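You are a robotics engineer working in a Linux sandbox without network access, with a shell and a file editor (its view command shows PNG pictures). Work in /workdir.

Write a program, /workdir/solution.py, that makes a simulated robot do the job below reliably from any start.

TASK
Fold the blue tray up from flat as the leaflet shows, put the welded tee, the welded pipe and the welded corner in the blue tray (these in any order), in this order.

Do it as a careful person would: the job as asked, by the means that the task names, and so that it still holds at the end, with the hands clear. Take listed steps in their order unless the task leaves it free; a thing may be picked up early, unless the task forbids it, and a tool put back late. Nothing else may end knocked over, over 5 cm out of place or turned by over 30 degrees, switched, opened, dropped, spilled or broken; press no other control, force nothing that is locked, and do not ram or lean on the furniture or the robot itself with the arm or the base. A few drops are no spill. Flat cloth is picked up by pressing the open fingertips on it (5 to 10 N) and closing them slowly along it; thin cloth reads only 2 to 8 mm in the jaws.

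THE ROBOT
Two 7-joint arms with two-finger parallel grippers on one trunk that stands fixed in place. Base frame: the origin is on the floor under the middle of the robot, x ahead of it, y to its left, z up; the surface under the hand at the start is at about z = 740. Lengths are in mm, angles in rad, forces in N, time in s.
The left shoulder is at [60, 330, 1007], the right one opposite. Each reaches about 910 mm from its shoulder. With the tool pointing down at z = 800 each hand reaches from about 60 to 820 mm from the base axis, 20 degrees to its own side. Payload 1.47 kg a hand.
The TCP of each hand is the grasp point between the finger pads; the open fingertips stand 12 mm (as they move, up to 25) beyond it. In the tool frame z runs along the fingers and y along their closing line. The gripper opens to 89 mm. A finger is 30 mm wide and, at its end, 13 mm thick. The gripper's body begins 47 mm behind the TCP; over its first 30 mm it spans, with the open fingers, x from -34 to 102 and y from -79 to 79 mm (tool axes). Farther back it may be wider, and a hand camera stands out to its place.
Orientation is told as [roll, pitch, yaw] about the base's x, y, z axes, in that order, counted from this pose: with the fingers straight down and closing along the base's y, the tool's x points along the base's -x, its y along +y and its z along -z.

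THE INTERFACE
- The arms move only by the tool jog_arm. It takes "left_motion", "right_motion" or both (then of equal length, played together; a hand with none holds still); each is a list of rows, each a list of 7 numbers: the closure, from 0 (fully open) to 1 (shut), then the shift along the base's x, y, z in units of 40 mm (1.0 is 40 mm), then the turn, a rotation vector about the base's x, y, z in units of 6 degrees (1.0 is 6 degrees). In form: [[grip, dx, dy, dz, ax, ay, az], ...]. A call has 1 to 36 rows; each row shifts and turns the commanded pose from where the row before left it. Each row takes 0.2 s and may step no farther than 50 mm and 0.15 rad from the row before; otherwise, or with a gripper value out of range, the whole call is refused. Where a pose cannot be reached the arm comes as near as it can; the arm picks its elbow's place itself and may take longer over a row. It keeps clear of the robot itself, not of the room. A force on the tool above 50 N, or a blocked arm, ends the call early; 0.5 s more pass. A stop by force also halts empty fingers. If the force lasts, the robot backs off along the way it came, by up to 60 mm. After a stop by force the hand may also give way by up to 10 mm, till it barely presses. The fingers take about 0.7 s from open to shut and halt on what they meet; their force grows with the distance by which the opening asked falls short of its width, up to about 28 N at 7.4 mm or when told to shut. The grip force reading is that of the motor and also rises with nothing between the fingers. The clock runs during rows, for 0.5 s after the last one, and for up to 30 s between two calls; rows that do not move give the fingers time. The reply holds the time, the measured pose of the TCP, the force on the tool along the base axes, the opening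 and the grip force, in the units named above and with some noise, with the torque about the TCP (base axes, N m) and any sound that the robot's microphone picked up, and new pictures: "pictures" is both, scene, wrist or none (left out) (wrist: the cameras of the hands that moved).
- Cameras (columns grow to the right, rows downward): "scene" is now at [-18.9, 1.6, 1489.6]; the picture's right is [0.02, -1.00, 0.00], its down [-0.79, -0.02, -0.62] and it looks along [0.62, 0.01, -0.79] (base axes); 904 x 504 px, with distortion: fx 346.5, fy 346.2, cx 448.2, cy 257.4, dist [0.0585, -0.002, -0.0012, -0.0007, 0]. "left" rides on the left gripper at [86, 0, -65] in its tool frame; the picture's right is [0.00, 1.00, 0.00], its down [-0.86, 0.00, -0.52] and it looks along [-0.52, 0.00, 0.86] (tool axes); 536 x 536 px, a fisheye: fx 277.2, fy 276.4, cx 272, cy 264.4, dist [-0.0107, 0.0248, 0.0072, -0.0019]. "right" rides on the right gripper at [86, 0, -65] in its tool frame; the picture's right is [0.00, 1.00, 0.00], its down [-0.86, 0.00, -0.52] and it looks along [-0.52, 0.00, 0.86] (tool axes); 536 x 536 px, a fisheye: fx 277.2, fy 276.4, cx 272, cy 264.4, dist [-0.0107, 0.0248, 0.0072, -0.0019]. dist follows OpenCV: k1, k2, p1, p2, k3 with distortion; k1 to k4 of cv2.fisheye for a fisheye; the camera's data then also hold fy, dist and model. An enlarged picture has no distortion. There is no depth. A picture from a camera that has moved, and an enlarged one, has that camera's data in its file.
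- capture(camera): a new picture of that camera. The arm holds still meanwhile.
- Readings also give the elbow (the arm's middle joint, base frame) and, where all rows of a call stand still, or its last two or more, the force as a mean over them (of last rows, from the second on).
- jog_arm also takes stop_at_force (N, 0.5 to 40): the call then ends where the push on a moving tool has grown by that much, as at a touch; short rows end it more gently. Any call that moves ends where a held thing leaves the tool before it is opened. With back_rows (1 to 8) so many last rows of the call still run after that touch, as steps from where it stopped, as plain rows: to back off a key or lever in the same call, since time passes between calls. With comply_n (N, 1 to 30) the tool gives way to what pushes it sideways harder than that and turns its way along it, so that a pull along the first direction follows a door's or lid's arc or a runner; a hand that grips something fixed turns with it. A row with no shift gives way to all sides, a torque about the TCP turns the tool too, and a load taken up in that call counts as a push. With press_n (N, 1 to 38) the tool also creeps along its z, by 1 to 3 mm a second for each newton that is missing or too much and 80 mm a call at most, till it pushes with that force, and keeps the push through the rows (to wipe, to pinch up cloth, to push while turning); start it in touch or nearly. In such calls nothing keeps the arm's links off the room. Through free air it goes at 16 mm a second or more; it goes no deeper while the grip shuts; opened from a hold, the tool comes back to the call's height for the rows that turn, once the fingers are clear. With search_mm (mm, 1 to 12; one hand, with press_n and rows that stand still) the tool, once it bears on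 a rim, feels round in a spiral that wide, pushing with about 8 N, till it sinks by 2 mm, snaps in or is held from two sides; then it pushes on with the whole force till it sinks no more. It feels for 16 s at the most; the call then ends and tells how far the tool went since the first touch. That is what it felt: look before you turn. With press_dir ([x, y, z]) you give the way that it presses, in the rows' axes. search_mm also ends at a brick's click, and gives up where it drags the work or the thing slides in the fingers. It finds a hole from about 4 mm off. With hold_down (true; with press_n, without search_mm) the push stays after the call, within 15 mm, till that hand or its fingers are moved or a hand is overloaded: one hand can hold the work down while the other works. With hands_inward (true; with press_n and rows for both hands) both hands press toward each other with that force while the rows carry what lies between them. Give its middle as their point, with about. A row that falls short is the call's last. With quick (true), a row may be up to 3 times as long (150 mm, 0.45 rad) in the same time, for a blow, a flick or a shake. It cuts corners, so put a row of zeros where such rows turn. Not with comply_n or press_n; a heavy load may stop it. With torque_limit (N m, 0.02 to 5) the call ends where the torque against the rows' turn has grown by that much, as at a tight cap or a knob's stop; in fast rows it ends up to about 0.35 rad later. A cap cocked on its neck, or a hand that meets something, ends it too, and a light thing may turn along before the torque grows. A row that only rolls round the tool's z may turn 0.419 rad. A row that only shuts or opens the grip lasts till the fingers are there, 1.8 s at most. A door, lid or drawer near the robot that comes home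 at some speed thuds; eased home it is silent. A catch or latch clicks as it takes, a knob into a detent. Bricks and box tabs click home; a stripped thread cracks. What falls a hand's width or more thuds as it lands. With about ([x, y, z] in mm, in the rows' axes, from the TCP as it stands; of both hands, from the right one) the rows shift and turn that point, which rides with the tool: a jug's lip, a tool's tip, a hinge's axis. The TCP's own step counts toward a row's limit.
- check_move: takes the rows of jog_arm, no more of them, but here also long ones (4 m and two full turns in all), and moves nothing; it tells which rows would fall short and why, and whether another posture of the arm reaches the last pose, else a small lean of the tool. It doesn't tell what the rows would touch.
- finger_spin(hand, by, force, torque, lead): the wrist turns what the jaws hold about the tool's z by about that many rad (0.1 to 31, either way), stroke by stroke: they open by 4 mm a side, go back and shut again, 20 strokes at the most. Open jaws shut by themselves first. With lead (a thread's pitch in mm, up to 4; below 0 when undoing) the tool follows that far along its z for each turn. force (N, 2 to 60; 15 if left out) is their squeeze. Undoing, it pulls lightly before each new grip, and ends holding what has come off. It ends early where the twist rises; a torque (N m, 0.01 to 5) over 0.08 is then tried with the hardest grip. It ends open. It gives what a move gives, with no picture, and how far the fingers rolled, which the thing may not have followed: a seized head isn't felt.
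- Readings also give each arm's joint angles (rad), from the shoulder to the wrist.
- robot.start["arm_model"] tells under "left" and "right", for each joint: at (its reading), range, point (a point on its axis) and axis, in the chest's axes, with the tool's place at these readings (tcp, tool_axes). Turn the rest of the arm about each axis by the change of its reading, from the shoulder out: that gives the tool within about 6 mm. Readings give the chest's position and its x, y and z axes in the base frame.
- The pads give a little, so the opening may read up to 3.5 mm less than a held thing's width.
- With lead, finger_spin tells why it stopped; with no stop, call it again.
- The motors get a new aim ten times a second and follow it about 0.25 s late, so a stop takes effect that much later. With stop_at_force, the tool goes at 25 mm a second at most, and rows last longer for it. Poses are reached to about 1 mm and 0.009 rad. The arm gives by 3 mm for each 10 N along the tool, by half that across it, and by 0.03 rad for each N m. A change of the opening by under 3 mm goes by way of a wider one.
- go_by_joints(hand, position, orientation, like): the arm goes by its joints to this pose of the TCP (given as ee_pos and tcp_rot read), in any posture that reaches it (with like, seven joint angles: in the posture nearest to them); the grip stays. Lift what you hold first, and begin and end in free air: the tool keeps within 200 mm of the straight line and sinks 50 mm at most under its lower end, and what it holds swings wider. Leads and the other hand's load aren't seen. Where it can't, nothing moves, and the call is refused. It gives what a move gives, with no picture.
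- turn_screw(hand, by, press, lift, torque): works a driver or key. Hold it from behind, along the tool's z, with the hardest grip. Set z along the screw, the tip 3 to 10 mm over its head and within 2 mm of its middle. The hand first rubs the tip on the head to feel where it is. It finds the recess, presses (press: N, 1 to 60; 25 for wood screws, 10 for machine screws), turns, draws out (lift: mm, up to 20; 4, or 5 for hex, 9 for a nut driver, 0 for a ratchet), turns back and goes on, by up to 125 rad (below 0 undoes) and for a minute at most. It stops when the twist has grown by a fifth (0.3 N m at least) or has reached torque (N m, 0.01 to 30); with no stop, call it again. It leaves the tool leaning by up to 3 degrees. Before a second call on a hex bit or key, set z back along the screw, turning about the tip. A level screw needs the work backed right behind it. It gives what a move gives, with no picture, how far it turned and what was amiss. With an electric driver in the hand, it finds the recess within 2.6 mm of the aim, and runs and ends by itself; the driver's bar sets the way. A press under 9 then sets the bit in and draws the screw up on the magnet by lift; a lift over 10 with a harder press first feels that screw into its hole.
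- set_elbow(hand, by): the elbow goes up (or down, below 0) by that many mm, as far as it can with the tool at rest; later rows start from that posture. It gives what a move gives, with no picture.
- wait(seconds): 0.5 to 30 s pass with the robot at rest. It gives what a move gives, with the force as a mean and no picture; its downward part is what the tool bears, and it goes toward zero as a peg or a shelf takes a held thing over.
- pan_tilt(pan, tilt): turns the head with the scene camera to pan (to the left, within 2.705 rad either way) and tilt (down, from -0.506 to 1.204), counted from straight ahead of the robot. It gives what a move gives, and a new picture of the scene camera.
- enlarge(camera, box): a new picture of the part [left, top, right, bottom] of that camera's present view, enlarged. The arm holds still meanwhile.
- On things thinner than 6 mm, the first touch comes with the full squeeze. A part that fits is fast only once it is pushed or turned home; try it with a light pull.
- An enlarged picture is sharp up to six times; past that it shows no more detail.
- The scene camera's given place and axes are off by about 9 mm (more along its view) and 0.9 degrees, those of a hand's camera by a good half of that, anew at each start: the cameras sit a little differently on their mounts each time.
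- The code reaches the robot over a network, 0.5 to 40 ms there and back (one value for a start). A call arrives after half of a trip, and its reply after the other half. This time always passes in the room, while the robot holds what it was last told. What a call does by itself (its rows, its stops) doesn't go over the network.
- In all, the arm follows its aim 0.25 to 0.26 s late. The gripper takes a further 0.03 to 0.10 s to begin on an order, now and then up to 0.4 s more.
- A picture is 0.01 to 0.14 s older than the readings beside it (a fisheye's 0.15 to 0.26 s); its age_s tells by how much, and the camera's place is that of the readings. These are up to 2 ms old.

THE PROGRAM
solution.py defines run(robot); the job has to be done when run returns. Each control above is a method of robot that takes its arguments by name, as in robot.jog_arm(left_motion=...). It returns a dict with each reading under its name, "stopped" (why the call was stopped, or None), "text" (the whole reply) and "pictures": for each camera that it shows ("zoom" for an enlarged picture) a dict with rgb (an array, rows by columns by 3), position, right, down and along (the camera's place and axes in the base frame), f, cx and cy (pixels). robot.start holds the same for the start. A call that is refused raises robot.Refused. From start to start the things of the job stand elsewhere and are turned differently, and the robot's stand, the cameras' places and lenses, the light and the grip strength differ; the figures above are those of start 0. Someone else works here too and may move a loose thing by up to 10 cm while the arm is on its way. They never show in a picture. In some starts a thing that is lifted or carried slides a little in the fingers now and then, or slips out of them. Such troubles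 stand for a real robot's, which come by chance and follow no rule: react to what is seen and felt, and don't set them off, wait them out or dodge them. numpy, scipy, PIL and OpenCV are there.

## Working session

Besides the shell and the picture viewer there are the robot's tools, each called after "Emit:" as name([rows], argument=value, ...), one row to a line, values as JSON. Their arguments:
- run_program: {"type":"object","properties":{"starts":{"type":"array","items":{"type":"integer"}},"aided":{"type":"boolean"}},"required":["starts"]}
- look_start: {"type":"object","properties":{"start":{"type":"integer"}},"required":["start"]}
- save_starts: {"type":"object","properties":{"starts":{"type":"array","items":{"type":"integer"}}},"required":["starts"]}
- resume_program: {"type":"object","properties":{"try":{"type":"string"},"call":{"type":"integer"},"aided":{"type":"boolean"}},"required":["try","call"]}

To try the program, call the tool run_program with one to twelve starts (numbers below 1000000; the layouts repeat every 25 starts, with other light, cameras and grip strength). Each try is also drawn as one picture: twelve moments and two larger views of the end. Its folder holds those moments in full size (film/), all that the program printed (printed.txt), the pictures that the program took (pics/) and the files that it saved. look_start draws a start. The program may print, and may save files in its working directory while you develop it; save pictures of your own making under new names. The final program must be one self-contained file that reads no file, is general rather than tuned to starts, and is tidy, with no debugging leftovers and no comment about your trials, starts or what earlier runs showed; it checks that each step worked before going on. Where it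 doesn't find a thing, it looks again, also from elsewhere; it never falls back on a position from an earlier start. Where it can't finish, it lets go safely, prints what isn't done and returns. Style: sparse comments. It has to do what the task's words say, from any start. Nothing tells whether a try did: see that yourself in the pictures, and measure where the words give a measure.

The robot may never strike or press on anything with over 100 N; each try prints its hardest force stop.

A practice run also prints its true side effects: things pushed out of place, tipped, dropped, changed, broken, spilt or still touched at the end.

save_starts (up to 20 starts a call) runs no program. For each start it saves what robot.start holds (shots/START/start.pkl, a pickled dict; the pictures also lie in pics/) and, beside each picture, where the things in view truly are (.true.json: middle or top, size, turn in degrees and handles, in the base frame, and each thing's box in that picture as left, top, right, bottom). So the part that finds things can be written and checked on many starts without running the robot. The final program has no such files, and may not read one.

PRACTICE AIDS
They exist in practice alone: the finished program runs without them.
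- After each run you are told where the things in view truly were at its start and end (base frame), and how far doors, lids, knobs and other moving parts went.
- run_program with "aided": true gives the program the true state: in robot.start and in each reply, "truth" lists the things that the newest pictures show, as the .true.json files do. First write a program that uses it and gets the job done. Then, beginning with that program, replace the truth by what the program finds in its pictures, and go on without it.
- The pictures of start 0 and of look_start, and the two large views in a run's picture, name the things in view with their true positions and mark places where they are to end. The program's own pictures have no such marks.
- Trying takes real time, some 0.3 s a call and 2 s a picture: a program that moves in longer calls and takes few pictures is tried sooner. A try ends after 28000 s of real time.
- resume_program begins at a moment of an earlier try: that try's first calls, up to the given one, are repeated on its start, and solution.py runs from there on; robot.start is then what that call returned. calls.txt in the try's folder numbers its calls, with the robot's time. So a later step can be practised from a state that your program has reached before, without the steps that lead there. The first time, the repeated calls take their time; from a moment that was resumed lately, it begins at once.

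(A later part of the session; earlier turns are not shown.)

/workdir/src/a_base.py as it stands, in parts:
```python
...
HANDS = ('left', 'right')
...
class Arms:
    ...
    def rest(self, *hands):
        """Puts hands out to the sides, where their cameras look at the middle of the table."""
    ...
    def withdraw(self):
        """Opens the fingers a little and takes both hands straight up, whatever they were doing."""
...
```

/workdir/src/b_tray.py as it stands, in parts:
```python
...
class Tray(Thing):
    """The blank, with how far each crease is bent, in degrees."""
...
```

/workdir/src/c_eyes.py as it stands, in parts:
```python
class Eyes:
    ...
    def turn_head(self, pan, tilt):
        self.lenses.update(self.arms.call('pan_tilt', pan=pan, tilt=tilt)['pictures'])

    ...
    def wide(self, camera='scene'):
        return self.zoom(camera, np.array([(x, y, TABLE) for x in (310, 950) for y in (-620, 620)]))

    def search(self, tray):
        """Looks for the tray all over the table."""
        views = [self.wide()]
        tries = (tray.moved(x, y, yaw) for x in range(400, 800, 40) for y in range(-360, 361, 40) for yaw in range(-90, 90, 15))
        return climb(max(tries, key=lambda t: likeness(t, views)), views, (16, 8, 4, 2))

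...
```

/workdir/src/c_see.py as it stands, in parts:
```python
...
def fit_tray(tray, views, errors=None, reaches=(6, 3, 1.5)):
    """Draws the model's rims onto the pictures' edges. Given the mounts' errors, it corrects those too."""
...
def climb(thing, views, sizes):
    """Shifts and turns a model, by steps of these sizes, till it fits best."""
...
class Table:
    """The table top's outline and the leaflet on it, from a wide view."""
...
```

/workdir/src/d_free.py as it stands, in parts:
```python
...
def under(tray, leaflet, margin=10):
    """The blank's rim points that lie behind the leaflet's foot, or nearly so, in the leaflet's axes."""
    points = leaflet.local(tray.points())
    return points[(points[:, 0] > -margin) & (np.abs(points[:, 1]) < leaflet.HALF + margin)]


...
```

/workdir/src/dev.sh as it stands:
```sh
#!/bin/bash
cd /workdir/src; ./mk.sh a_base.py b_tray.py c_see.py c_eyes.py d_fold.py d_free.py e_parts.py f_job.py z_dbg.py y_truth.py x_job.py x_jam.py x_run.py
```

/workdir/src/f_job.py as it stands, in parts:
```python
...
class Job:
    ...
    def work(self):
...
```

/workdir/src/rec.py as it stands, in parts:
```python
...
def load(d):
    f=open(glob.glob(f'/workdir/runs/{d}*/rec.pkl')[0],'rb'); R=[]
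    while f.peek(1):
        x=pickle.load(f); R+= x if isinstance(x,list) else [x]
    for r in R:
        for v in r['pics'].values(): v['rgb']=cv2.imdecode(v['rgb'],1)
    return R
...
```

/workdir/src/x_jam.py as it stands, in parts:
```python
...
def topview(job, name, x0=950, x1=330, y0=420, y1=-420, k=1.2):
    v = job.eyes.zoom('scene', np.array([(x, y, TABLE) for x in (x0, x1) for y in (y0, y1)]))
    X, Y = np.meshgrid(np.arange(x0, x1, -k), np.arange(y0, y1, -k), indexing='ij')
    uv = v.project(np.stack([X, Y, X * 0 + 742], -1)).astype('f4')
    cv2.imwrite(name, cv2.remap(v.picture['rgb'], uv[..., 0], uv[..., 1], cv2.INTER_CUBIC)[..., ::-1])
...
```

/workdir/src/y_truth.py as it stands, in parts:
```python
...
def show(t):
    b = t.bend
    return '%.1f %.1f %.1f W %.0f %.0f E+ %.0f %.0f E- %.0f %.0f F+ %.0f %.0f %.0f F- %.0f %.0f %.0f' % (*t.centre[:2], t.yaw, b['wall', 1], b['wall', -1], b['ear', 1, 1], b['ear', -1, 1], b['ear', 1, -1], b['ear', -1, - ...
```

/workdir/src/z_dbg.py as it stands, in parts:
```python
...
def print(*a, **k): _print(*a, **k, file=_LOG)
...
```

```bash
cd /workdir; for d in runs/043_start3 runs/045_start3 runs/046_start3 runs/047_start3 runs/049_start0 runs/050_start9; do echo == $d; awk '/^def run/{buf=""} {buf=buf"\n"$0} END{print buf}' $d/solution.py | cut -c1-200 | tail -22; done
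```

```text
== runs/043_start3

def run(robot):
    g = Rig(robot)
    g.go(left=[(A(430,300,950),R0)],right=[(A(500,-300,950),R0)]); g.cap(); t=Tray(g)
    eight=t.c[1]>0
    foot,y=(722,20) if eight else (703,-150)
    ax=t.R[:,1]*np.sign(t.R[0,1]); a=np.degrees(np.arctan2(ax[1],ax[0])); sd=rz(90)@ax
    R=rz(a)@ry(-20)@R0; Rr=rx(10)@ry(-25)@R0; Q=lambda x,z: (A(x,y,740+z)-Rr@A(-15,0,12.4),Rr,0)
    P=lambda d,z: t.c-ax*(101+d)+sd*35.5*(-1 if eight else 1)+UP*z-R@A(15,0,24.5)
    g.go(left=[(P(-10,100),R,1),(P(-10,20),)],right=[Q(foot-40,150),Q(foot-25,30)]); resync(g,*HANDS)
    g.cap('left'); t=Tray(g)
    g.go(left=[(P(-10,8),),(P(-10,1),)]+STILL*2,right=[Q(foot-5,20)],step=3); print(g.pos('left')-P(-10,0),g.force('left'))
    F=A(0,0,0)
    for d in [-6,-3,0,3,6,9,12,16,20,24,28,32,36,40]+list(range(48,130,8)):
        r=g.mv('left',(P(d,0)-give(g,'left',A(*F[:2],4+.2*np.hypot(*F[:2])))*UP,),*STILL*2,step=2); g.cap('left'); F=g.force('left')
        g.angles(f'{d} z {g.pos("left")[2]-P(0,0)[2]:.1f} {F} {g.force("right")}')
        if r['stopped'] or np.linalg.norm(F)>40:
            for i in range(3): g.take(robot.wait(seconds=4)); g.cap('left'); g.angles(f'wait {g.force("left")}')
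            if r['stopped'] or np.linalg.norm(g.force('left'))>33: break
    g.sync('left'); g.mv('left',(g.pos('left')+ax*2,),(g.pos('left')+ax*2+UP*20,),step=5); g.mv('left',(P(d,150),)); g.mv('right',Q(foot-20,30),Q(foot-50,150)); g.go(left=[(A(400,450,1000),R0)],right=
    c=g.zoom_at(A(620,0,740),200)['pictures']['zoom']; g.angles('end'); topview(c,f'top.png')
== runs/045_start3

def run(robot):
    g = Rig(robot)
    g.go(left=[(A(430,300,950),R0)],right=[(A(400,-400,950),R0)]); g.cap(); t=Tray(g)
    if t.c[0]<540:
        for k in range(2):
            t=Tray(g); ax=t.R[:,1]*np.sign(t.R[0,1]); sd=rz(90)@ax; e=(1,-1)[k]
            tug(g,('right','left')[k],t.c-ax*101+sd*35.5*e,ax,A(697,-150,740)+rz(-4)@A(0,125*e,0),rz(-4)@A(1,0,0),far=70)
    else:
        tug(g,'right',t(-65,135,0),t.R[:,0],A(748,95,740),A(1,0,0),far=70)
== runs/046_start3

def run(robot):
    g = Rig(robot)
    g.go(left=[(A(430,300,950),R0)],right=[(A(400,-400,950),R0)]); g.cap(); t=Tray(g)
    if t.c[0]<540:
        for k in range(2):
            t=Tray(g); ax=t.R[:,1]*np.sign(t.R[0,1]); sd=rz(90)@ax; e=(1,-1)[k]
            tug(g,('right','left')[k],t.c-ax*101+sd*35.5*e,ax,A(697,-150,740)+rz(-4)@A(0,125*e,0),rz(-4)@A(1,0,0),far=70)
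    else:
        tug(g,'right',t(-65,135,0),t.R[:,0],A(748,95,740),A(1,0,0),far=70)
== runs/047_start3

def run(robot):
    g = Rig(robot); g.cap(); t=Tray(g)
    fx,fy={591:(735,195),519:(716,55),618:(750,150),575:(745,175),564:(735,305)}[min((591,519,618,575,564),key=lambda v:abs(v-t.c[0]))]
    g.go(right=[(A(400,-420,1000),)], left=[(A(520,fy+130,950),rz(105)@R0),(None,rz(210)@R0)])
    R=rz(-55)@ry(-65)@rz(-90)@R0
    g.mv('left',(A(fx-40,fy+110,900),R),(A(fx+10,fy+80,832),R)); c=g.cap('left')['pictures']['left']
    u,v=project(c,A(fx-8,fy-130,748)[None])[0]; g.take(robot.enlarge(camera='left',box=[int(u-45),int(v-45),int(u+45),int(v+45)]))
    for n,v in g.T.items():
        if v.get('centre',[0])[0]>690: print(n,v['centre'],v.get('now'),v.get('pivot'),v.get('handles'),v.get('tilt'))
== runs/049_start0

def run(robot):
    g = Rig(robot)
    g.go(left=[(A(430,400,950),R0)],right=[(A(400,-400,950),R0)]); g.cap(); t=Tray(g)
    foot,y,sx,push={618:(748,90,520,'left'),575:(752,-70,500,'right'),564:(736,240,510,'left')}[min((618,575,564),key=lambda v:abs(v-t.c[0]))]
    h=OTHER[push]; e=1 if h=='left' else -1
    spot=A(sx,y+(30 if push=='right' else 0),740)
    R=rx(-14*e)@ry(-14)@R0; P=lambda z: spot+UP*z-R@A(15,8*e,24.5)
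    Rr=rx(15*e)@ry(-8)@R0; Q=lambda x,z: (A(x,y,740+z)-Rr@A(-15,0,24.5),Rr,1)
    g.go(**{push:[Q(foot-30,150),Q(foot-15,35)]}); g.go(**{h:[(P(100),R,1),(P(18),)]}); resync(g,*HANDS)
    g.mv(h,(P(5),),step=4)
    g.mv(h,*STILL*15,press_n=34,press_dir=[0,0,-1],hold_down=True); g.cap(h); g.angles(f'pin {g.pos(h)} {g.force(h)}')
    for x in range(foot+4,foot+75,7):
        r=g.mv(push,Q(x,22),*STILL*2,step=3); g.cap(h); g.angles(f'{x} {g.pos(push)} {g.force(push)} {g.force(h)}')
        if r['stopped'] or np.linalg.norm(g.force(push))>38: break
    g.mv(push,Q(x-40,30),Q(x-50,150)); g.sync(h); g.mv(h,(P(20),),step=5); g.mv(h,(P(150),)); g.go(left=[(A(400,450,1000),R0)],right=[(A(400,-450,1000),R0)])
    c=g.zoom_at(A(620,50,740),200)['pictures']['zoom']; g.angles('end'); topview(c,f'top.png')
== runs/050_start9
    def zoom(P, half, tag):
        u, v = project(c, np.array([P], float))[0]; hv = half*504/904
        record(tag, a, a.call('enlarge', camera='scene', box=[int(u-half), int(v-hv), int(u+half), int(v+hv)])['pictures'])
    C = vec(*TRUTH['blue tray']['centre']); zoom(C, 150, 'blank')
    parts = [n for n in TRUTH if n.startswith('welded')]
    for n in parts: zoom(TRUTH[n]['centre'], 75, 'z '+n)
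    for h in HANDS:
        for yaw in (-60*SIDE[h], 50*SIDE[h]):
            p = C + rz(yaw)@vec(-80, 0, 0); p[2] = 960
            try: a.move(h, (p, rz(yaw)@DOWN, 0), *STILL)
            except Trouble as e: print('trouble', e)
            record('cal '+h, a, a.call('capture', camera=h)['pictures'])
        for n in parts:
            P = vec(*TRUTH[n]['centre'])
            if (P[1] > 0) == (h == 'left'):
                p = vec(min(P[0]-10, 650), P[1], 880)
                a.move(h, (p+UP*60, DOWN, 0), (p, None, None), *STILL)
                record('w '+n, a, a.call('capture', camera=h)['pictures'])
                a.move(h, (p+UP*60, None, None))
        a.move(h, (vec(400, SIDE[h]*450, 1000), DOWN, 0)); print(h, np.round(a.state[h+'_joint angles'],2).tolist())
    r = robot.check_move(right_motion=[[0, 12, 0, -5, 0, 0, 0]]); print({k: v for k, v in r.items() if k != 'truth'})
    r = robot.check_move(right_motion=[[0, 5, 0, -5, 0, 0, 0]]); print({k: v for k, v in r.items() if k != 'truth'})
```

```bash
cd /workdir; ls runs/047_start3/pics runs/049_start0 runs/049_start0/film | head -50; cat runs/047_start3/printed.txt | head -20; python3 - <<'E'
import json,glob
for s in (0,3,4,8,9):
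    for f in glob.glob(f'shots/{s}/pics/*scene*.true.json')[:1]:
        d=json.load(open(f)); d=d if isinstance(d,list) else d.get('things',d)
        for t in d:
            if 'leaflet' in t['name'] or t['name']=='blue tray': print(s,{k:v for k,v in t.items() if k!='box'})
E
```

```text
runs/049_start0:
calls.txt
film.png
log.pkl
printed.txt
solution.py
top.png
leaflet [782.0, -136.0, 874.0] None None None 1
right inner wall [715.0, -131.0, 757.0] 6.8 [687.0, -131.0, 745.0] [[737.0, -132.0, 765.0]] None
0 {'name': 'blue tray', 'centre': [618.0, -36.0, 743.0], 'size': [216.0, 133.0, 3.0], 'yaw': 74.0, 'tilt': 0, 'foot_top_z': [740.0, 745.0]}
3 {'name': 'blue tray', 'centre': [519.0, -134.0, 742.0], 'size': [216.0, 133.0, 3.0], 'yaw': -4.0, 'tilt': 0, 'foot_top_z': [740.0, 743.0]}
3 {'name': 'leaflet', 'centre': [792.0, -156.0, 873.0], 'size': [420.0, 193.0, 265.0], 'yaw': -94.0, 'tilt': 0, 'foot_top_z': [740.0, 1005.0]}
4 {'name': 'blue tray', 'centre': [575.0, 10.0, 743.0], 'size': [216.0, 133.0, 3.0], 'yaw': 139.0, 'tilt': 1, 'foot_top_z': [740.0, 746.0]}
8 {'name': 'blue tray', 'centre': [591.0, 93.0, 747.0], 'size': [216.0, 133.0, 3.0], 'yaw': 152.0, 'tilt': 2, 'foot_top_z': [740.0, 753.0]}
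9 {'name': 'blue tray', 'centre': [564.0, 167.0, 742.0], 'size': [216.0, 133.0, 3.0], 'yaw': -134.0, 'tilt': 1, 'foot_top_z': [740.0, 745.0]}ls: cannot access 'runs/047_start3/pics': No such file or directory
ls: cannot access 'runs/049_start0/film': No such file or directory
```

View /workdir/start0/pics/000_scene.png

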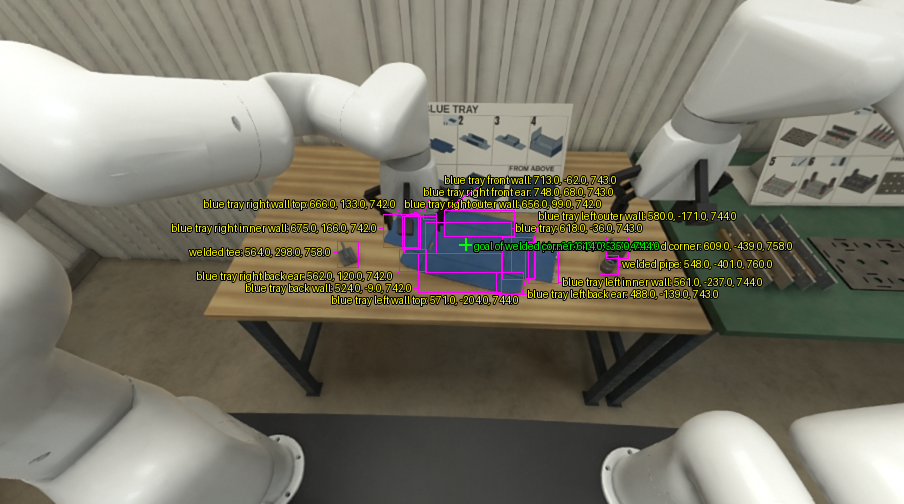

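```bash
cd /workdir/src; cat c_see.py
```

```text
CAMERAS = ('scene', *HANDS)


def camera_axes(picture):
    return np.array([picture[key] for key in ('right', 'down', 'along')])


class View:
    """An undistorted picture of the place round a point, corrected by its camera's error: a turn and a shift."""

    def __init__(self, camera, picture, error, point, grain):
        self.camera, self.picture, self.grain = camera, picture, grain
        self.correct(error)
        self.pixel = (point - self.place) @ self.axes[2] / picture['f']
        self.shrink = self.pixel / grain
        rgb = cv2.GaussianBlur(picture['rgb'].astype(np.float32), (0, 0), 0.8)
        self.light = rgb.sum(axis=2) + 30
        self.tint = rgb[..., 2] - rgb[..., 0]
        self.blue = self.tint / self.light
        hue = self.tint / (self.light - 20)
        grey = (hue - min(np.percentile(hue, 15), -0.12) - 0.058) / 0.04
        self.bright = self.light / np.percentile(self.light[hue <= np.percentile(hue, 30)], 70)
        self.classes = {'blue': (self.blue - 0.1) / 0.05,
                        'wood': np.minimum(-grey, (self.bright - 0.66) / 0.1),
                        'paper': np.minimum(grey, (self.bright - 0.8) / 0.1),
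                        'steel': np.minimum(np.minimum(grey, (0.15 - hue) / 0.03), (0.95 - self.bright) / 0.1)}
        self.areas = {name: cv2.resize(np.clip(self.classes[name], -1, 1), None, None, self.shrink, self.shrink,
                                       cv2.INTER_AREA) for name in ('blue', 'steel')}

    def correct(self, error):
        self.axes = turn(np.radians(error[:3])) @ camera_axes(self.picture)
        self.place = self.picture['position'] + error[3:] @ self.axes

    def project(self, points):
        local = (points - self.place) @ self.axes.T
        centre = self.picture['cx'], self.picture['cy']
        return local[..., :2] / np.maximum(local[..., 2:], 1) * self.picture['f'] + centre

    def ground(self, pixel, height):
        """The point that a pixel shows, at that height over the table."""
        ray = vec(*(vec(*pixel) - (self.picture['cx'], self.picture['cy'])), self.picture['f']) @ self.axes
        return self.place + ray * (TABLE + height - self.place[2]) / ray[2]

    def silhouette(self, solids):
        mask = np.zeros(self.areas['blue'].shape, np.uint8)
        for solid in solids:
            corners = np.int32(np.clip((self.project(solid) + 0.5) * self.shrink - 0.5, -3000, 3000) * 16)
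            cv2.fillConvexPoly(mask, cv2.convexHull(corners), 1, shift=4)
        return mask

    @staticmethod
    def read(image, pixels):
        """The image at these pixels, NaN outside it."""
        values = map_coordinates(image, [pixels[..., 1].ravel(), pixels[..., 0].ravel()], order=1, cval=np.nan)
        return values.reshape(pixels.shape[:-1])


def rim_points(view, frames, names):
    """The rims of the faces that the panels turn to a camera: points, and the ways that their sides run and face."""
    points, runs, outs = [], [], []
    for name in names:
        (origin, axes), samples = frames[name], RIMS[name[0]]
        face = np.sign((view.place - origin) @ axes[2]) * CARD / 2
        points.append(origin + samples[:, :2] @ axes[:2] + face * axes[2])
        runs.append(samples[:, 2:] @ axes[:2])
        outs.append(samples[:, 2:] @ [-axes[1], axes[0]])
    return np.vstack(points), np.vstack(runs), np.vstack(outs)


def visible_rims(view, frames, names):
    """The rim points' pixels, their outward normals in the picture, and which of them no other panel hides."""
    points, runs, outs = rim_points(view, frames, names)
    pixels = view.project(points)
    normals = (view.project(points + runs) - pixels)[:, ::-1] * (1, -1)
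    normals /= norm(normals)[:, None] + 1e-9
    across = np.sum(normals * (view.project(points + outs) - pixels), axis=1) * view.pixel
    seen = np.abs(across) > 0.15
    for name, (origin, axes) in frames.items():
        eye, local = axes @ (view.place - origin), (points - origin) @ axes.T
        share = local[:, 2] / (local[:, 2] - eye[2] + 1e-9)
        hit = local[:, :2] + share[:, None] * (eye[:2] - local[:, :2])
        outline = np.array(OUTLINES[name[0]])
        seen &= ~((share > 0) & (share < 1) & np.all((hit > outline.min(0)) & (hit < outline.max(0)), axis=1))
    return pixels, normals * np.sign(across)[:, None], seen


def match_edges(tray, view, reach):
    """For the visible rim points, where the blue ends within so many mm: indices, pixels and normals."""
    frames = tray.panels()
    pixels, normals, seen = visible_rims(view, frames, frames)
    span = int(reach / view.pixel) + 2
    steps = np.arange(-span, span + 1.0)
    probes = pixels[:, None] + steps[:, None] * normals[:, None]
    blue, tint = np.clip(view.read(view.blue, probes), -0.05, 0.3), view.read(view.tint, probes)
    drop, slope = np.nan_to_num(blue[:, :-2] - blue[:, 2:]), np.nan_to_num(tint[:, :-2] - tint[:, 2:])
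    best = np.argmax((drop * np.abs(slope))[:, 1:-1] * (1 - 0.5 * np.abs(steps[2:-2]) / span), axis=1) + 1
    before, peak, after = (slope[np.arange(len(drop)), best + i] for i in (-1, 0, 1))
    offset = steps[best + 1] + np.clip(0.5 * (before - after) / np.minimum(before - 2 * peak + after, -1e-6), -1, 1)
    found = np.flatnonzero(seen & (drop.max(axis=1) > 0.05) & (peak > 0))
    return found, (pixels + offset[:, None] * normals)[found], normals[found]


def fit_tray(tray, views, errors=None, reaches=(6, 3, 1.5)):
    """Draws the model's rims onto the pictures' edges. Given the mounts' errors, it corrects those too."""
    cameras = list(errors or ())

    def apply(values):
        for view in views if errors else ():
            view.correct(values[3 + len(CREASES):].reshape(-1, 6)[cameras.index(view.camera)])
        return tray.shifted(values[:3]).bent(dict(zip(CREASES, values[3:])))

    def misfit(values):
        frames = apply(values).panels()
        gaps = [np.sum((view.project(rim_points(view, frames, frames)[0][found]) - pixels) * normals, axis=1) * view.pixel
                for view, (found, pixels, normals) in zip(views, matches)]
        return np.r_[np.arcsinh(np.hstack(gaps) / (0.25 * reach)), (values - prior) / spread]

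    prior = np.r_[0, 0, 0, [tray.bend[c] for c in CREASES], np.zeros(6 * len(cameras))]
    bends = [0.01 if c in tray.hidden() else 3 if c[0] == 'strip' else 8 for c in CREASES]
    spread = np.r_[50, 50, 20, bends, [0.6, 0.6, 0.6, 4, 4, 4] * len(cameras)]
    values = np.r_[prior[:3 + len(CREASES)], np.ravel([errors[c] for c in cameras])]
    for reach in reaches:
        matches = [match_edges(apply(values), view, reach) for view in views]
        values = least_squares(misfit, values, x_scale=spread, max_nfev=5).x
    for camera, error in zip(cameras, values[3 + len(CREASES):].reshape(-1, 6)):
        errors[camera] = error
    return apply(values)


def likeness(thing, views):
    """The area of the thing's own colour that its model covers, less the other area that it covers."""
    solids = thing.solids()
    return sum(cv2.sumElems(v.areas[thing.colour] * v.silhouette(solids))[0] * v.grain ** 2 for v in views)


def coverage(thing, views):
    """The share of the model's picture that has the thing's colour."""
    return np.mean(np.hstack([v.areas[thing.colour][v.silhouette(thing.solids()) > 0] > 0 for v in views] + [False]))


def climb(thing, views, sizes):
    """Shifts and turns a model, by steps of these sizes, till it fits best."""
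    best, steps = likeness(thing, views), np.diag([1, 1, 57 / thing.radius])
    for size in sizes:
        before = None
        while best != before:
            before = best
            for step in size * np.vstack([steps, -steps]):
                other = thing.shifted(step)
                score = likeness(other, views)
                if score > best:
                    thing, best = other, score
    return thing


def edge_evidence(tray, views, ear):
    """How many of an ear's free rim points lie on an edge of any kind, less a share of those that don't."""
    frames, evidence = tray.panels(), 0
    for view in views:
        pixels, normals, seen = visible_rims(view, frames, [ear])
        seen &= RIMS['ear'][:, 1] > 8
        probes = pixels[seen, None] + np.linspace(-3, 3, 5)[:, None] / view.pixel * normals[seen, None]
        layers = np.clip(view.read(view.blue, probes) / 0.2, 0, 1), np.log(view.read(view.light, probes))
        evidence += np.nansum(np.minimum(np.abs(np.diff(layers)).sum(axis=(0, 2)) / 0.6, 1) - 0.4)
    return evidence


def best_bend(tray, options, score, margin):
    """The tray bent in the way that scores best; a change has to show clearly."""
    return max([tray] + [tray.bent(bend) for bend in options], key=lambda t: score(t) + margin * (t is tray))


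def read_tray(tray, views):
    """Tries the panels at all their angles, one after the other, and then fits the whole."""
    def flap(end, outer, rest):
        strip = max(0, 0.5 * (rest - 25))
        return {('outer', end): outer, ('strip', end): strip, ('inner', end): rest - strip}

    for sign in SIGNS * 2:
        tray = climb(tray, views, (16, 8, 4, 2))
        tray = best_bend(tray, [{('wall', sign): a} for a in range(0, 112, 3)], lambda t: likeness(t, views), 300)
        flaps = [flap(sign, a, b) for a in range(0, 91, 6) for b in range(0, min(2 * a + 70, 181), 10)]
        tray = best_bend(tray, flaps, lambda t: likeness(t, views), 300)
    tray = fit_tray(tray.bent(dict.fromkeys(tray.hidden(), 90)), views, reaches=(6, 3))
    for ear in [c for c in CREASES if c[0] == 'ear' and tray.bend['wall', c[1]] > 45 and c not in tray.hidden()]:
        tray = best_bend(tray, [{ear: a} for a in range(0, 126, 3)], lambda t: edge_evidence(t, views, ear), 6)
    return fit_tray(tray, views, reaches=(3, 1.5))


def read_part(names, point, views):
    """Which of the parts lies near a point, and how."""
    def merit(part):
        return likeness(part, views) * (1 if part.usual else 0.93)

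    tries = []
    for name in names:
        for roll in PRISMS[name][2]:
            start = climb(Part(name, roll, *point[:2], 0), views, (8,))
            turned = [climb(start.shifted((0, 0, yaw)), views, (4,)) for yaw in range(0, 360, 45)]
            tries += [climb(part, views, (2, 1)) for part in sorted(turned, key=merit)[-2:]]
    return climb(max(tries, key=merit), views, (1, 0.5))


def read_contents(tray, view, expected):
    """The parts that a view from above shows in the tray, trying first those that were put there."""
    area = view.areas['steel']
    area[view.silhouette([np.array([tray.at(s * 62, e * 99, z) for s in SIGNS for e in SIGNS for z in (0, 30)])]) == 0] = -1
    found, expected = [], list(expected)
    while names := [name for name in PRISMS if all(name != part.name for part in found)]:
        if expected:
            part = climb(expected.pop(), [view], (8, 4, 2, 1))
            if coverage(part, [view]) < 0.33:
                continue
        else:
            row, column = np.unravel_index(np.argmax(cv2.blur(area, (25, 25))), area.shape)
            part = read_part(names, view.ground(vec(column, row) / view.shrink, 20), [view])
            if coverage(part, [view]) < 0.4:
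                break
        found.append(part)
        area[view.silhouette(part.solids()) > 0] = -0.3
    return found


def patches(mask, share):
    """Those patches of a mask that have at least a share of the largest one's area."""
    _, labels, stats, _ = cv2.connectedComponentsWithStats(cv2.morphologyEx(np.uint8(mask), cv2.MORPH_OPEN, np.ones((5, 5))))
    areas = np.r_[0, stats[1:, cv2.CC_STAT_AREA]]
    return (areas >= max(1, share * areas.max()))[labels]


class Table:
    """The table top's outline and the leaflet on it, from a wide view."""

    def __init__(self, view):
        grid = np.stack(np.meshgrid(np.arange(240, 1000, 2.0), np.arange(-700, 700, 2.0), TABLE), axis=-1)[:, :, 0]
        pixels = view.project(grid)
        self.outline = cv2.convexHull(np.float32(grid[patches(view.read(view.classes['wood'], pixels) > 0, 0.2)][:, :2]))
        on_top = cv2.fillConvexPoly(np.zeros(grid.shape[:2], np.uint8), np.int32((self.outline - grid[0, 0, :2]) / 2), 1)
        paper = grid[patches((view.read(view.classes['paper'], pixels) > 0) & (on_top > 0), 1)]
        self.leaflet = None
        if len(paper) > 2000:
            def foot(yaw):
                local = paper @ rz(yaw)
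                return local[local[:, 0] < np.percentile(local[:, 0], 0.1) + 8]

            yaw = max(np.arange(-45, 45, 0.5), key=lambda a: len(foot(a)))
            local = foot(yaw)
            self.leaflet = Leaflet(*(rz(yaw) @ vec(local[:, 0].min(), (local[:, 1].min() + local[:, 1].max()) / 2, 0))[:2], yaw)

    def margin(self, point):
        """How far inside the table's edge a point lies."""
        return cv2.pointPolygonTest(self.outline, (float(point[0]), float(point[1])), True)

    def front(self, y):
        return next(x for x in range(240, 1000) if self.margin((x, y)) > 0)

    def blobs(self, view, known):
        """The places on the table where a view shows steel that no known thing accounts for, the largest first."""
        size = np.ones([int(7 / view.grain) | 1] * 2)
        hidden = cv2.dilate(view.silhouette([solid for thing in known for solid in thing.solids()]), size)
        mask = cv2.morphologyEx(np.uint8((view.areas['steel'] > 0) & (hidden == 0)), cv2.MORPH_OPEN, size)
        _, _, stats, middles = cv2.connectedComponentsWithStats(mask)
        areas = stats[:, cv2.CC_STAT_AREA] * view.grain ** 2
        places = [view.ground(middles[i] / view.shrink, 18) for i in np.argsort(-areas) if i and 100 < areas[i] < 12000]
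        return [place for place in places if self.margin(place) > 5]
```

```bash
cd /workdir/src; cp x_run.py ../dev/x_run_081.py; cp d_free.py ../dev/d_free_081.py; cat > x_run.py <<'E'
def MAIN(robot):
    job = Job(robot); arms = job.arms
    arms.rest(*HANDS); job.eyes.turn_head(0, 0.9)
    tray = job.eyes.search(Tray(0, 0, 0))
    view = job.eyes.wide(); table = Table(view); tray = fit_tray(climb(tray, [view], (8, 4, 2)), [view]); l = table.leaflet
    topview(job, 'top0.png')
    deep = under(tray, l, 400)[:, 0].max() if l else -999
    print(show(tray)[:20], (l.centre, l.yaw) if l else None, 'deep', deep)
    if deep > -3:
        _print('Not done: the blank is stuck under the leaflet'); return
    try: job.work()
    except (GiveUp, Trouble, robot.Refused) as reason:
        arms.withdraw(); print('NOT DONE', reason)
    arms.rest(*HANDS)
E
./dev.sh
```

```text
(no output)
```

Emit:
run_program(starts=[12,13,14,15,16,17,18,19,20,21,22,23])

```text
start 12: the program ran to its end; ended at 947 s after 488 calls; force stops 0; side effects: none; picture: runs/082_start12/film.png
truly, at the start (base frame, mm): blue tray middle [613.0, 148.0, 741.0], turned 64.0 degrees; welded tee middle [519.0, 385.0, 758.0], turned 59.0 degrees; blue tray inside top [609.0, 150.0, 743.0], turned 64.0 degrees; welded pipe middle [718.0, -161.0, 760.0], turned 89.0 degrees; welded corner middle [701.0, -236.0, 758.0], turned -177.0 degrees; blue tray right back ear middle [584.0, 312.0, 741.0], turned to 0.0 degrees (shut 90.0, open 0.0); blue tray back wall middle [524.0, 191.0, 741.0], turned to 0.0 degrees (shut 90.0, open 0.0); blue tray right outer wall middle [673.0, 274.0, 741.0], turned to 0.0 degrees (shut 90.0, open 0.0); blue tray right wall top middle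 [689.0, 306.0, 741.0], turned to 0.0 degrees (shut 90.0, open 0.0); blue tray right inner wall middle [703.0, 337.0, 741.0], turned to 0.0 degrees (shut 90.0, open 0.0); blue tray right front ear middle [758.0, 228.0, 741.0], turned to 0.0 degrees (shut 90.0, open 0.0); blue tray left inner wall middle [522.0, -40.0, 741.0], turned to 0.0 degrees (shut 90.0, open 0.0); blue tray front wall middle [701.0, 106.0, 741.0], turned to 0.0 degrees (shut 90.0, open 0.0); blue tray left front ear middle [642.0, -15.0, 741.0], turned to 0.0 degrees (shut 90.0, open 0.0); blue tray left back ear middle [467.0, 69.0, 741.0], turned to 0.0 degrees (shut 90.0, open 0.0); blue tray left wall top middle [537.0, -9.0, 741.0], turned to 0.0 degrees (shut 90.0, open 0.0)
truly, at the end (base frame, mm): blue tray middle [516.0, 42.0, 741.0], turned 91.0 degrees; welded tee middle [517.0, 98.0, 761.0], turned 91.0 degrees; blue tray inside top [512.0, 42.0, 743.0], turned 91.0 degrees; welded pipe middle [520.0, 39.0, 763.0], turned 154.0 degrees; welded corner middle [521.0, -15.0, 761.0], turned -179.0 degrees; long apron middle [654.0, -651.0, 767.0], turned 0.0 degrees; blue tray right wall top middle [513.0, 147.0, 805.0], turned to 77.6 degrees (shut 90.0, open 0.0); blue tray right back ear middle [475.0, 146.0, 773.0], turned to 89.6 degrees (shut 90.0, open 0.0); blue tray right outer wall middle [513.0, 151.0, 773.0], turned to 89.7 degrees (shut 90.0, open 0.0); long apron middle [654.0, -697.0, 767.0], turned 0.0 degrees; blue tray right inner wall middle [513.0, 144.0, 775.0], turned to 101.5 degrees (shut 90.0, open 0.0); blue tray right front ear middle [552.0, 148.0, 774.0], turned to 89.6 degrees (shut 90.0, open 0.0); long rib middle [654.0, -743.0, 767.0], turned 0.0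 degrees; blue tray left wall top middle [519.0, -63.0, 805.0], turned to 79.5 degrees (shut 90.0, open 0.0)
truly, parts that move: blue tray right back ear turns from 90 (shut) to 0 (open) degrees: 0 at the start, -7 to 149.3 on the way, 89.6 at the end; blue tray back wall turns from 90 (shut) to 0 (open) degrees: 0 at the start, -1 to 139.8 on the way, 86.6 at the end; blue tray right outer wall turns from 90 (shut) to 0 (open) degrees: 0 at the start, -0.1 to 90.4 on the way, 89.7 at the end; blue tray right wall top turns from 90 (shut) to 0 (open) degrees: 0 at the start, -0.2 to 80.2 on the way, 77.6 at the end; blue tray right inner wall turns from 90 (shut) to 0 (open) degrees: 0 at the start, 0 to 123.7 on the way, 101.5 at the end; blue tray right front ear turns from 90 (shut) to 0 (open) degrees: 0 at the start, -4.4 to 152.9 on the way, 89.6 at the end; blue tray left inner wall turns from 90 (shut) to 0 (open) degrees: 0 at the start, 0 to 136.3 on the way, 99.7 at the end; blue tray front wall turns from 90 (shut) to 0 (open) degrees: 0 at the start, 0 to 137.9 on the way, 85.5 at the end
   inside pipe/None(523 39 234) corner/None(524 -18 181) tee/0(520 99 181)

start 13: the simulator could not run this start; take another

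start 14: the program ran to its end; ended at 18 s after 8 calls; force stops 0; side effects: none; picture: runs/082_start14/film.png
truly, at the start (base frame, mm): blue tray middle [591.0, 7.0, 741.0], turned 75.0 degrees; welded tee middle [459.0, 378.0, 758.0], turned -90.0 degrees; blue tray inside top [588.0, 8.0, 743.0], turned 75.0 degrees; welded pipe middle [583.0, -272.0, 760.0], turned -132.0 degrees; welded corner middle [602.0, -341.0, 758.0], turned -141.0 degrees; blue tray right back ear middle [533.0, 162.0, 741.0], turned to 0.0 degrees (shut 90.0, open 0.0); blue tray left back ear middle [463.0, -98.0, 741.0], turned to 0.0 degrees (shut 90.0, open 0.0); blue tray left inner wall middle [537.0, -195.0, 741.0], turned to 0.0 degrees (shut 90.0, open 0.0); blue tray back wall middle [497.0, 32.0, 741.0], turned to 0.0 degrees (shut 90.0, open 0.0); blue tray left wall top middle [546.0, -162.0, 741.0], turned to 0.0 degrees (shut 90.0, open 0.0); blue tray left outer wall middle [555.0, -128.0, 741.0], turned to 0.0 degrees (shut 90.0, open 0.0); blue tray right outer wall middle [628.0, 142.0, 741.0], turned to 0.0 degrees (shut 90.0, open 0.0); blue tray right wall top middle [637.0, 176.0, 741.0], turned to 0.0 degrees (shut 90.0, open 0.0); blue tray right inner wall middle [645.0, 209.0, 741.0], turned to 0.0 degrees (shut 90.0, open 0.0); blue tray left front ear middle [650.0, -148.0, 741.0], turned to 0.0 degrees (shut 90.0, open 0.0); blue tray right front ear middle [720.0, 112.0, 741.0], turned to 0.0 degrees (shut 90.0, open 0.0)
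truly, at the end (base frame, mm): blue tray middle [591.0, 7.0, 741.0], turned 75.0 degrees; welded tee middle [459.0, 378.0, 758.0], turned -90.0 degrees; blue tray inside top [588.0, 8.0, 743.0], turned 75.0 degrees; welded pipe middle [583.0, -272.0, 760.0], turned -132.0 degrees; welded corner middle [602.0, -341.0, 758.0], turned -141.0 degrees; blue tray left inner wall middle [537.0, -195.0, 741.0], turned to 0.0 degrees (shut 90.0, open 0.0); blue tray right back ear middle [533.0, 162.0, 741.0], turned to 0.0 degrees (shut 90.0, open 0.0); long apron middle [604.0, -751.0, 767.0], turned 0.0 degrees; blue tray left wall top middle [546.0, -162.0, 741.0], turned to 0.0 degrees (shut 90.0, open 0.0); blue tray right inner wall middle [645.0, 209.0, 741.0], turned to 0.0 degrees (shut 90.0, open 0.0); blue tray right wall top middle [637.0, 176.0, 741.0], turned to 0.0 degrees (shut 90.0, open 0.0); blue tray left outer wall middle [555.0, -128.0, 741.0], turned to 0.0 degrees (shut 90.0, open 0.0); long apron middle [604.0, -797.0, 767.0], turned 0.0 degrees; blue tray left back ear middle [463.0, -98.0, 741.0], turned to 0.0 degrees (shut 90.0, open 0.0)
truly, parts that move: blue tray right back ear turns from 90 (shut) to 0 (open) degrees: 0 at the start, 0 to 0 on the way, 0 at the end; blue tray left back ear turns from 90 (shut) to 0 (open) degrees: 0 at the start, 0 to 0 on the way, 0 at the end; blue tray left inner wall turns from 90 (shut) to 0 (open) degrees: 0 at the start, 0 to 0 on the way, 0 at the end; blue tray back wall turns from 90 (shut) to 0 (open) degrees: 0 at the start, 0 to 0 on the way, 0 at the end; blue tray left wall top turns from 90 (shut) to 0 (open) degrees: 0 at the start, 0 to 0 on the way, 0 at the end; blue tray left outer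 wall turns from 90 (shut) to 0 (open) degrees: 0 at the start, 0 to 0 on the way, 0 at the end; blue tray right outer wall turns from 90 (shut) to 0 (open) degrees: 0 at the start, 0 to 0 on the way, 0 at the end; blue tray right wall top turns from 90 (shut) to 0 (open) degrees: 0 at the start, 0 to 0 on the way, 0 at the end
Not done: the blank is stuck under the leaflet
594.6 0.3 -16.0 W -4 (array([767.4,  21.9, 740. ]), np.float64(9.5)) deep -0.3211486019132231

start 15: the program ran to its end; ended at 920 s after 463 calls; force stops 0; side effects: none; picture: runs/082_start15/film.png
truly, at the start (base frame, mm): blue tray middle [590.0, -187.0, 741.0], turned 102.0 degrees; welded tee middle [384.0, 48.0, 758.0], turned -132.0 degrees; blue tray inside top [586.0, -188.0, 743.0], turned 102.0 degrees; welded pipe middle [408.0, -351.0, 760.0], turned 26.0 degrees; welded corner middle [523.0, -476.0, 758.0], turned -57.0 degrees; blue tray right inner wall middle [547.0, 18.0, 741.0], turned to 0.0 degrees (shut 90.0, open 0.0); blue tray right wall top middle [554.0, -16.0, 741.0], turned to 0.0 degrees (shut 90.0, open 0.0); blue tray right back ear middle [468.0, -75.0, 741.0], turned to 0.0 degrees (shut 90.0, open 0.0); blue tray right outer wall middle [561.0, -50.0, 741.0], turned to 0.0 degrees (shut 90.0, open 0.0); blue tray right front ear middle [657.0, -35.0, 741.0], turned to 0.0 degrees (shut 90.0, open 0.0); blue tray left back ear middle [523.0, -339.0, 741.0], turned to 0.0 degrees (shut 90.0, open 0.0); blue tray back wall middle [494.0, -207.0, 741.0], turned to 0.0 degrees (shut 90.0, open 0.0); blue tray left inner wall middle [633.0, -392.0, 741.0], turned to 0.0 degrees (shut 90.0, open 0.0); blue tray left wall top middle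 [626.0, -358.0, 741.0], turned to 0.0 degrees (shut 90.0, open 0.0); blue tray left outer wall middle [619.0, -324.0, 741.0], turned to 0.0 degrees (shut 90.0, open 0.0); blue tray front wall middle [686.0, -167.0, 741.0], turned to 0.0 degrees (shut 90.0, open 0.0)
truly, at the end (base frame, mm): blue tray middle [490.0, 43.0, 741.0], turned 90.0 degrees; welded tee middle [490.0, -14.0, 761.0], turned -90.0 degrees; blue tray inside top [486.0, 43.0, 743.0], turned 90.0 degrees; welded pipe middle [492.0, 43.0, 763.0], turned -46.0 degrees; welded corner middle [512.0, 99.0, 761.0], turned -91.0 degrees; blue tray right wall top middle [490.0, 148.0, 805.0], turned to 81.9 degrees (shut 90.0, open 0.0); blue tray right back ear middle [451.0, 148.0, 774.0], turned to 89.5 degrees (shut 90.0, open 0.0); blue tray right outer wall middle [490.0, 152.0, 773.0], turned to 89.6 degrees (shut 90.0, open 0.0); blue tray right inner wall middle [490.0, 145.0, 774.0], turned to 97.4 degrees (shut 90.0, open 0.0); blue tray right front ear middle [529.0, 148.0, 774.0], turned to 89.6 degrees (shut 90.0, open 0.0); blue tray left wall top middle [491.0, -62.0, 805.0], turned to 85.4 degrees (shut 90.0, open 0.0)
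truly, parts that move: blue tray right inner wall turns from 90 (shut) to 0 (open) degrees: 0 at the start, 0 to 133.3 on the way, 97.4 at the end; blue tray right wall top turns from 90 (shut) to 0 (open) degrees: 0 at the start, -0.3 to 84.6 on the way, 81.9 at the end; blue tray right back ear turns from 90 (shut) to 0 (open) degrees: 0 at the start, -0.1 to 152.1 on the way, 89.5 at the end; blue tray right outer wall turns from 90 (shut) to 0 (open) degrees: 0 at the start, -0.1 to 90.5 on the way, 89.6 at the end; blue tray right front ear turns from 90 (shut) to 0 (open) degrees: 0 at the start, -3.2 to 151.8 on the way, 89.6 at the end; blue tray left back ear turns from 90 (shut) to 0 (open) degrees: 0 at the start, 0 to 150.5 on the way, 89.5 at the end; blue tray back wall turns from 90 (shut) to 0 (open) degrees: 0 at the start, 0 to 133.5 on the way, 85.2 at the end; blue tray left inner wall turns from 90 (shut) to 0 (open) degrees: 0 at the start, 0 to 136.3 on the way, 94 at the end
   inside tee/0(491 -13 180) corner/None(515 103 -88) pipe/None(495 45 20)

start 16: the program ran to its end; ended at 950 s after 484 calls; force stops 0; side effects: none; picture: runs/082_start16/film.png
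truly, at the start (base frame, mm): blue tray middle [570.0, -62.0, 741.0], turned -134.0 degrees; welded tee middle [437.0, 175.0, 758.0], turned 156.0 degrees; blue tray inside top [573.0, -65.0, 743.0], turned -134.0 degrees; welded pipe middle [495.0, -392.0, 760.0], turned -12.0 degrees; welded corner middle [631.0, -335.0, 758.0], turned -109.0 degrees; blue tray front wall middle [500.0, 6.0, 741.0], turned to 0.0 degrees (shut 90.0, open 0.0); blue tray left front ear middle [595.0, 102.0, 741.0], turned to 0.0 degrees (shut 90.0, open 0.0); blue tray right inner wall middle [424.0, -212.0, 741.0], turned to 0.0 degrees (shut 90.0, open 0.0); blue tray right wall top middle [448.0, -187.0, 741.0], turned to 0.0 degrees (shut 90.0, open 0.0); blue tray right outer wall middle [472.0, -162.0, 741.0], turned to 0.0 degrees (shut 90.0, open 0.0); blue tray right front ear middle [407.0, -91.0, 741.0], turned to 0.0 degrees (shut 90.0, open 0.0); blue tray right back ear middle [545.0, -226.0, 741.0], turned to 0.0 degrees (shut 90.0, open 0.0); blue tray left outer wall middle [668.0, 38.0, 741.0], turned to 0.0 degrees (shut 90.0, open 0.0); blue tray left wall top middle [692.0, 63.0, 741.0], turned to 0.0 degrees (shut 90.0, open 0.0); blue tray left inner wall middle [716.0, 88.0, 741.0], turned to 0.0 degrees (shut 90.0, open 0.0); blue tray back wall middle [640.0, -131.0, 741.0], turned to 0.0 degrees (shut 90.0, open 0.0)
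truly, at the end (base frame, mm): blue tray middle [489.0, 39.0, 741.0], turned -89.0 degrees; welded tee middle [491.0, 101.0, 761.0], turned 91.0 degrees; blue tray inside top [493.0, 39.0, 743.0], turned -89.0 degrees; welded pipe middle [492.0, 38.0, 763.0], turned 82.0 degrees; welded corner middle [492.0, -15.0, 761.0], turned -179.0 degrees; long apron middle [604.0, -701.0, 767.0], turned 0.0 degrees; blue tray left wall top middle [487.0, 144.0, 805.0], turned to 78.5 degrees (shut 90.0, open 0.0); blue tray left front ear middle [448.0, 144.0, 775.0], turned to 89.6 degrees (shut 90.0, open 0.0); blue tray left outer wall middle [487.0, 148.0, 773.0], turned to 89.6 degrees (shut 90.0, open 0.0); blue tray left inner wall middle [487.0, 141.0, 775.0], turned to 100.7 degrees (shut 90.0, open 0.0); blue tray left back ear middle [526.0, 145.0, 774.0], turned to 89.6 degrees (shut 90.0, open 0.0); long apron middle [604.0, -747.0, 767.0], turned 0.0 degrees; long rib middle [604.0, -793.0, 767.0], turned 0.0 degrees; blue tray right wall top middle [490.0, -66.0, 805.0], turned to 83.6 degrees (shut 90.0, open 0.0)
truly, parts that move: blue tray front wall turns from 90 (shut) to 0 (open) degrees: 0 at the start, -0.6 to 137 on the way, 84.4 at the end; blue tray left front ear turns from 90 (shut) to 0 (open) degrees: 0 at the start, -3.2 to 150.2 on the way, 89.6 at the end; blue tray right inner wall turns from 90 (shut) to 0 (open) degrees: 0 at the start, 0 to 121.9 on the way, 95.7 at the end; blue tray right wall top turns from 90 (shut) to 0 (open) degrees: 0 at the start, -0.1 to 84.8 on the way, 83.6 at the end; blue tray right outer wall turns from 90 (shut) to 0 (open) degrees: 0 at the start, -0.1 to 90.5 on the way, 89.6 at the end; blue tray right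 front ear turns from 90 (shut) to 0 (open) degrees: 0 at the start, -3.2 to 153.4 on the way, 89.5 at the end; blue tray right back ear turns from 90 (shut) to 0 (open) degrees: 0 at the start, -10.2 to 157 on the way, 89.6 at the end; blue tray left outer wall turns from 90 (shut) to 0 (open) degrees: 0 at the start, -0.1 to 90.5 on the way, 89.6 at the end
   inside corner/None(497 -20 183) tee/0(493 102 0) pipe/None(496 36 148)

start 17: the program ran to its end; ended at 19 s after 9 calls; force stops 0; side effects: none; picture: runs/082_start17/film.png
truly, at the start (base frame, mm): blue tray middle [648.0, -38.0, 742.0], turned 92.0 degrees; welded tee middle [398.0, 223.0, 758.0], turned -177.0 degrees; blue tray inside top [644.0, -38.0, 744.0], turned 92.0 degrees; welded pipe middle [533.0, -443.0, 760.0], turned -131.0 degrees; welded corner middle [479.0, -256.0, 758.0], turned -11.0 degrees; blue tray left back ear middle [556.0, -177.0, 742.0], turned to 0.4 degrees (shut 90.0, open 0.0); blue tray left inner wall middle [655.0, -247.0, 742.0], turned to -0.0 degrees (shut 90.0, open 0.0); blue tray left wall top middle [654.0, -213.0, 742.0], turned to -0.0 degrees (shut 90.0, open 0.0); blue tray left outer wall middle [653.0, -178.0, 742.0], turned to 0.4 degrees (shut 90.0, open 0.0); blue tray right back ear middle [546.0, 93.0, 744.0], turned to -0.0 degrees (shut 90.0, open 0.0); blue tray back wall middle [550.0, -42.0, 743.0], turned to 1.2 degrees (shut 90.0, open 0.0); blue tray left front ear middle [749.0, -170.0, 742.0], turned to 0.0 degrees (shut 90.0, open 0.0); blue tray right outer wall middle [643.0, 102.0, 743.0], turned to -0.4 degrees (shut 90.0, open 0.0); blue tray right wall top middle [641.0, 136.0, 743.0], turned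 to -0.4 degrees (shut 90.0, open 0.0); blue tray right inner wall middle [640.0, 171.0, 743.0], turned to -0.6 degrees (shut 90.0, open 0.0)
truly, at the end (base frame, mm): blue tray middle [648.0, -38.0, 742.0], turned 92.0 degrees; welded tee middle [398.0, 223.0, 758.0], turned -177.0 degrees; blue tray inside top [644.0, -38.0, 744.0], turned 92.0 degrees; welded pipe middle [533.0, -443.0, 760.0], turned -131.0 degrees; welded corner middle [479.0, -256.0, 758.0], turned -11.0 degrees; blue tray left inner wall middle [655.0, -247.0, 742.0], turned to -0.0 degrees (shut 90.0, open 0.0); blue tray left back ear middle [556.0, -176.0, 742.0], turned to 0.4 degrees (shut 90.0, open 0.0); blue tray left wall top middle [654.0, -213.0, 742.0], turned to -0.0 degrees (shut 90.0, open 0.0); long apron middle [554.0, -801.0, 767.0], turned 0.0 degrees; blue tray right inner wall middle [640.0, 171.0, 742.0], turned to -0.6 degrees (shut 90.0, open 0.0); blue tray left outer wall middle [653.0, -178.0, 742.0], turned to 0.4 degrees (shut 90.0, open 0.0)
truly, parts that move: blue tray left back ear turns from 90 (shut) to 0 (open) degrees: 0.4 at the start, 0.4 to 0.4 on the way, 0.4 at the end; blue tray left inner wall turns from 90 (shut) to 0 (open) degrees: -0 at the start, -0 to -0 on the way, -0 at the end; blue tray left wall top turns from 90 (shut) to 0 (open) degrees: -0 at the start, -0 to -0 on the way, -0 at the end; blue tray left outer wall turns from 90 (shut) to 0 (open) degrees: 0.4 at the start, 0.4 to 0.4 on the way, 0.4 at the end; blue tray right back ear turns from 90 (shut) to 0 (open) degrees: -0 at the start, -0 to -0 on the way, -0 at the end; blue tray back wall turns from 90 (shut) to 0 (open) degrees: 1.2 at the start, 1.2 to 1.2 on the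 way, 1.2 at the end; blue tray left front ear turns from 90 (shut) to 0 (open) degrees: 0 at the start, 0 to 0 on the way, 0 at the end; blue tray right outer wall turns from 90 (shut) to 0 (open) degrees: -0.4 at the start, -0.4 to -0.4 on the way, -0.4 at the end
Not done: the blank is stuck under the leaflet
639.7 -32.4 1.3 W -1 (array([717.5,  16.8, 740. ]), np.float64(13.0)) deep 62.00425001303636

start 18: the program ran to its end; ended at 15 s after 8 calls; force stops 0; side effects: none; picture: runs/082_start18/film.png
truly, at the start (base frame, mm): blue tray middle [551.0, 49.0, 742.0], turned -149.0 degrees; welded tee middle [564.0, 349.0, 758.0], turned -109.0 degrees; blue tray inside top [554.0, 45.0, 744.0], turned -149.0 degrees; welded pipe middle [452.0, -275.0, 760.0], turned 109.0 degrees; welded corner middle [572.0, -144.0, 758.0], turned 118.0 degrees; blue tray front wall middle [501.0, 133.0, 742.0], turned to 0.6 degrees (shut 90.0, open 0.0); blue tray right back ear middle [486.0, -104.0, 742.0], turned to -0.0 degrees (shut 90.0, open 0.0); blue tray right front ear middle [386.0, 62.0, 742.0], turned to 0.0 degrees (shut 90.0, open 0.0); blue tray right outer wall middle [431.0, -23.0, 742.0], turned to -0.0 degrees (shut 90.0, open 0.0); blue tray left front ear middle [617.0, 201.0, 742.0], turned to 0.1 degrees (shut 90.0, open 0.0); blue tray back wall middle [602.0, -35.0, 742.0], turned to -1.4 degrees (shut 90.0, open 0.0); blue tray right wall top middle [402.0, -41.0, 742.0], turned to -0.0 degrees (shut 90.0, open 0.0); leaflet middle [820.0, -110.0, 873.0], turned -82.0 degrees; blue tray right inner wall middle [372.0, -59.0, 742.0], turned to -0.0 degrees (shut 90.0, open 0.0); blue tray left outer wall middle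 [671.0, 121.0, 743.0], turned to 1.6 degrees (shut 90.0, open 0.0); blue tray left wall top middle [701.0, 139.0, 744.0], turned to -0.0 degrees (shut 90.0, open 0.0)
truly, at the end (base frame, mm): blue tray middle [551.0, 49.0, 742.0], turned -149.0 degrees; welded tee middle [564.0, 349.0, 758.0], turned -109.0 degrees; blue tray inside top [554.0, 45.0, 744.0], turned -149.0 degrees; welded pipe middle [452.0, -275.0, 760.0], turned 109.0 degrees; welded corner middle [572.0, -144.0, 758.0], turned 118.0 degrees; blue tray left front ear middle [617.0, 201.0, 742.0], turned to 0.1 degrees (shut 90.0, open 0.0); blue tray front wall middle [501.0, 133.0, 742.0], turned to 0.6 degrees (shut 90.0, open 0.0); blue tray right back ear middle [486.0, -104.0, 742.0], turned to -0.0 degrees (shut 90.0, open 0.0); long apron middle [604.0, -801.0, 767.0], turned 0.0 degrees
truly, parts that move: blue tray front wall turns from 90 (shut) to 0 (open) degrees: 0.6 at the start, 0.6 to 0.6 on the way, 0.6 at the end; blue tray right back ear turns from 90 (shut) to 0 (open) degrees: -0 at the start, -0 to -0 on the way, -0 at the end; blue tray right front ear turns from 90 (shut) to 0 (open) degrees: 0 at the start, 0 to 0 on the way, 0 at the end; blue tray right outer wall turns from 90 (shut) to 0 (open) degrees: -0 at the start, -0 to -0 on the way, -0 at the end; blue tray left front ear turns from 90 (shut) to 0 (open) degrees: 0.1 at the start, 0.1 to 0.1 on the way, 0.1 at the end; blue tray back wall turns from 90 (shut) to 0 (open) degrees: -1.4 at the start, -1.4 to -1.4 on the way, -1.4 at the end; blue tray right wall top turns from 90 (shut) to 0 (open) degrees: -0 at the start, -0 to -0 on the way, -0 at the end; blue tray right inner wall turns from 90 (shut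) to 0 (open) degrees: -0 at the start, -0 to -0 on the way, -0 at the end
Not done: the blank is stuck under the leaflet
550.6 51.4 -59.2 W - (array([ 718. , -118.7,  740. ]), np.float64(7.5)) deep 98.11879232432186

start 19: the program ran to its end; ended at 18 s after 9 calls; force stops 0; side effects: none; picture: runs/082_start19/film.png
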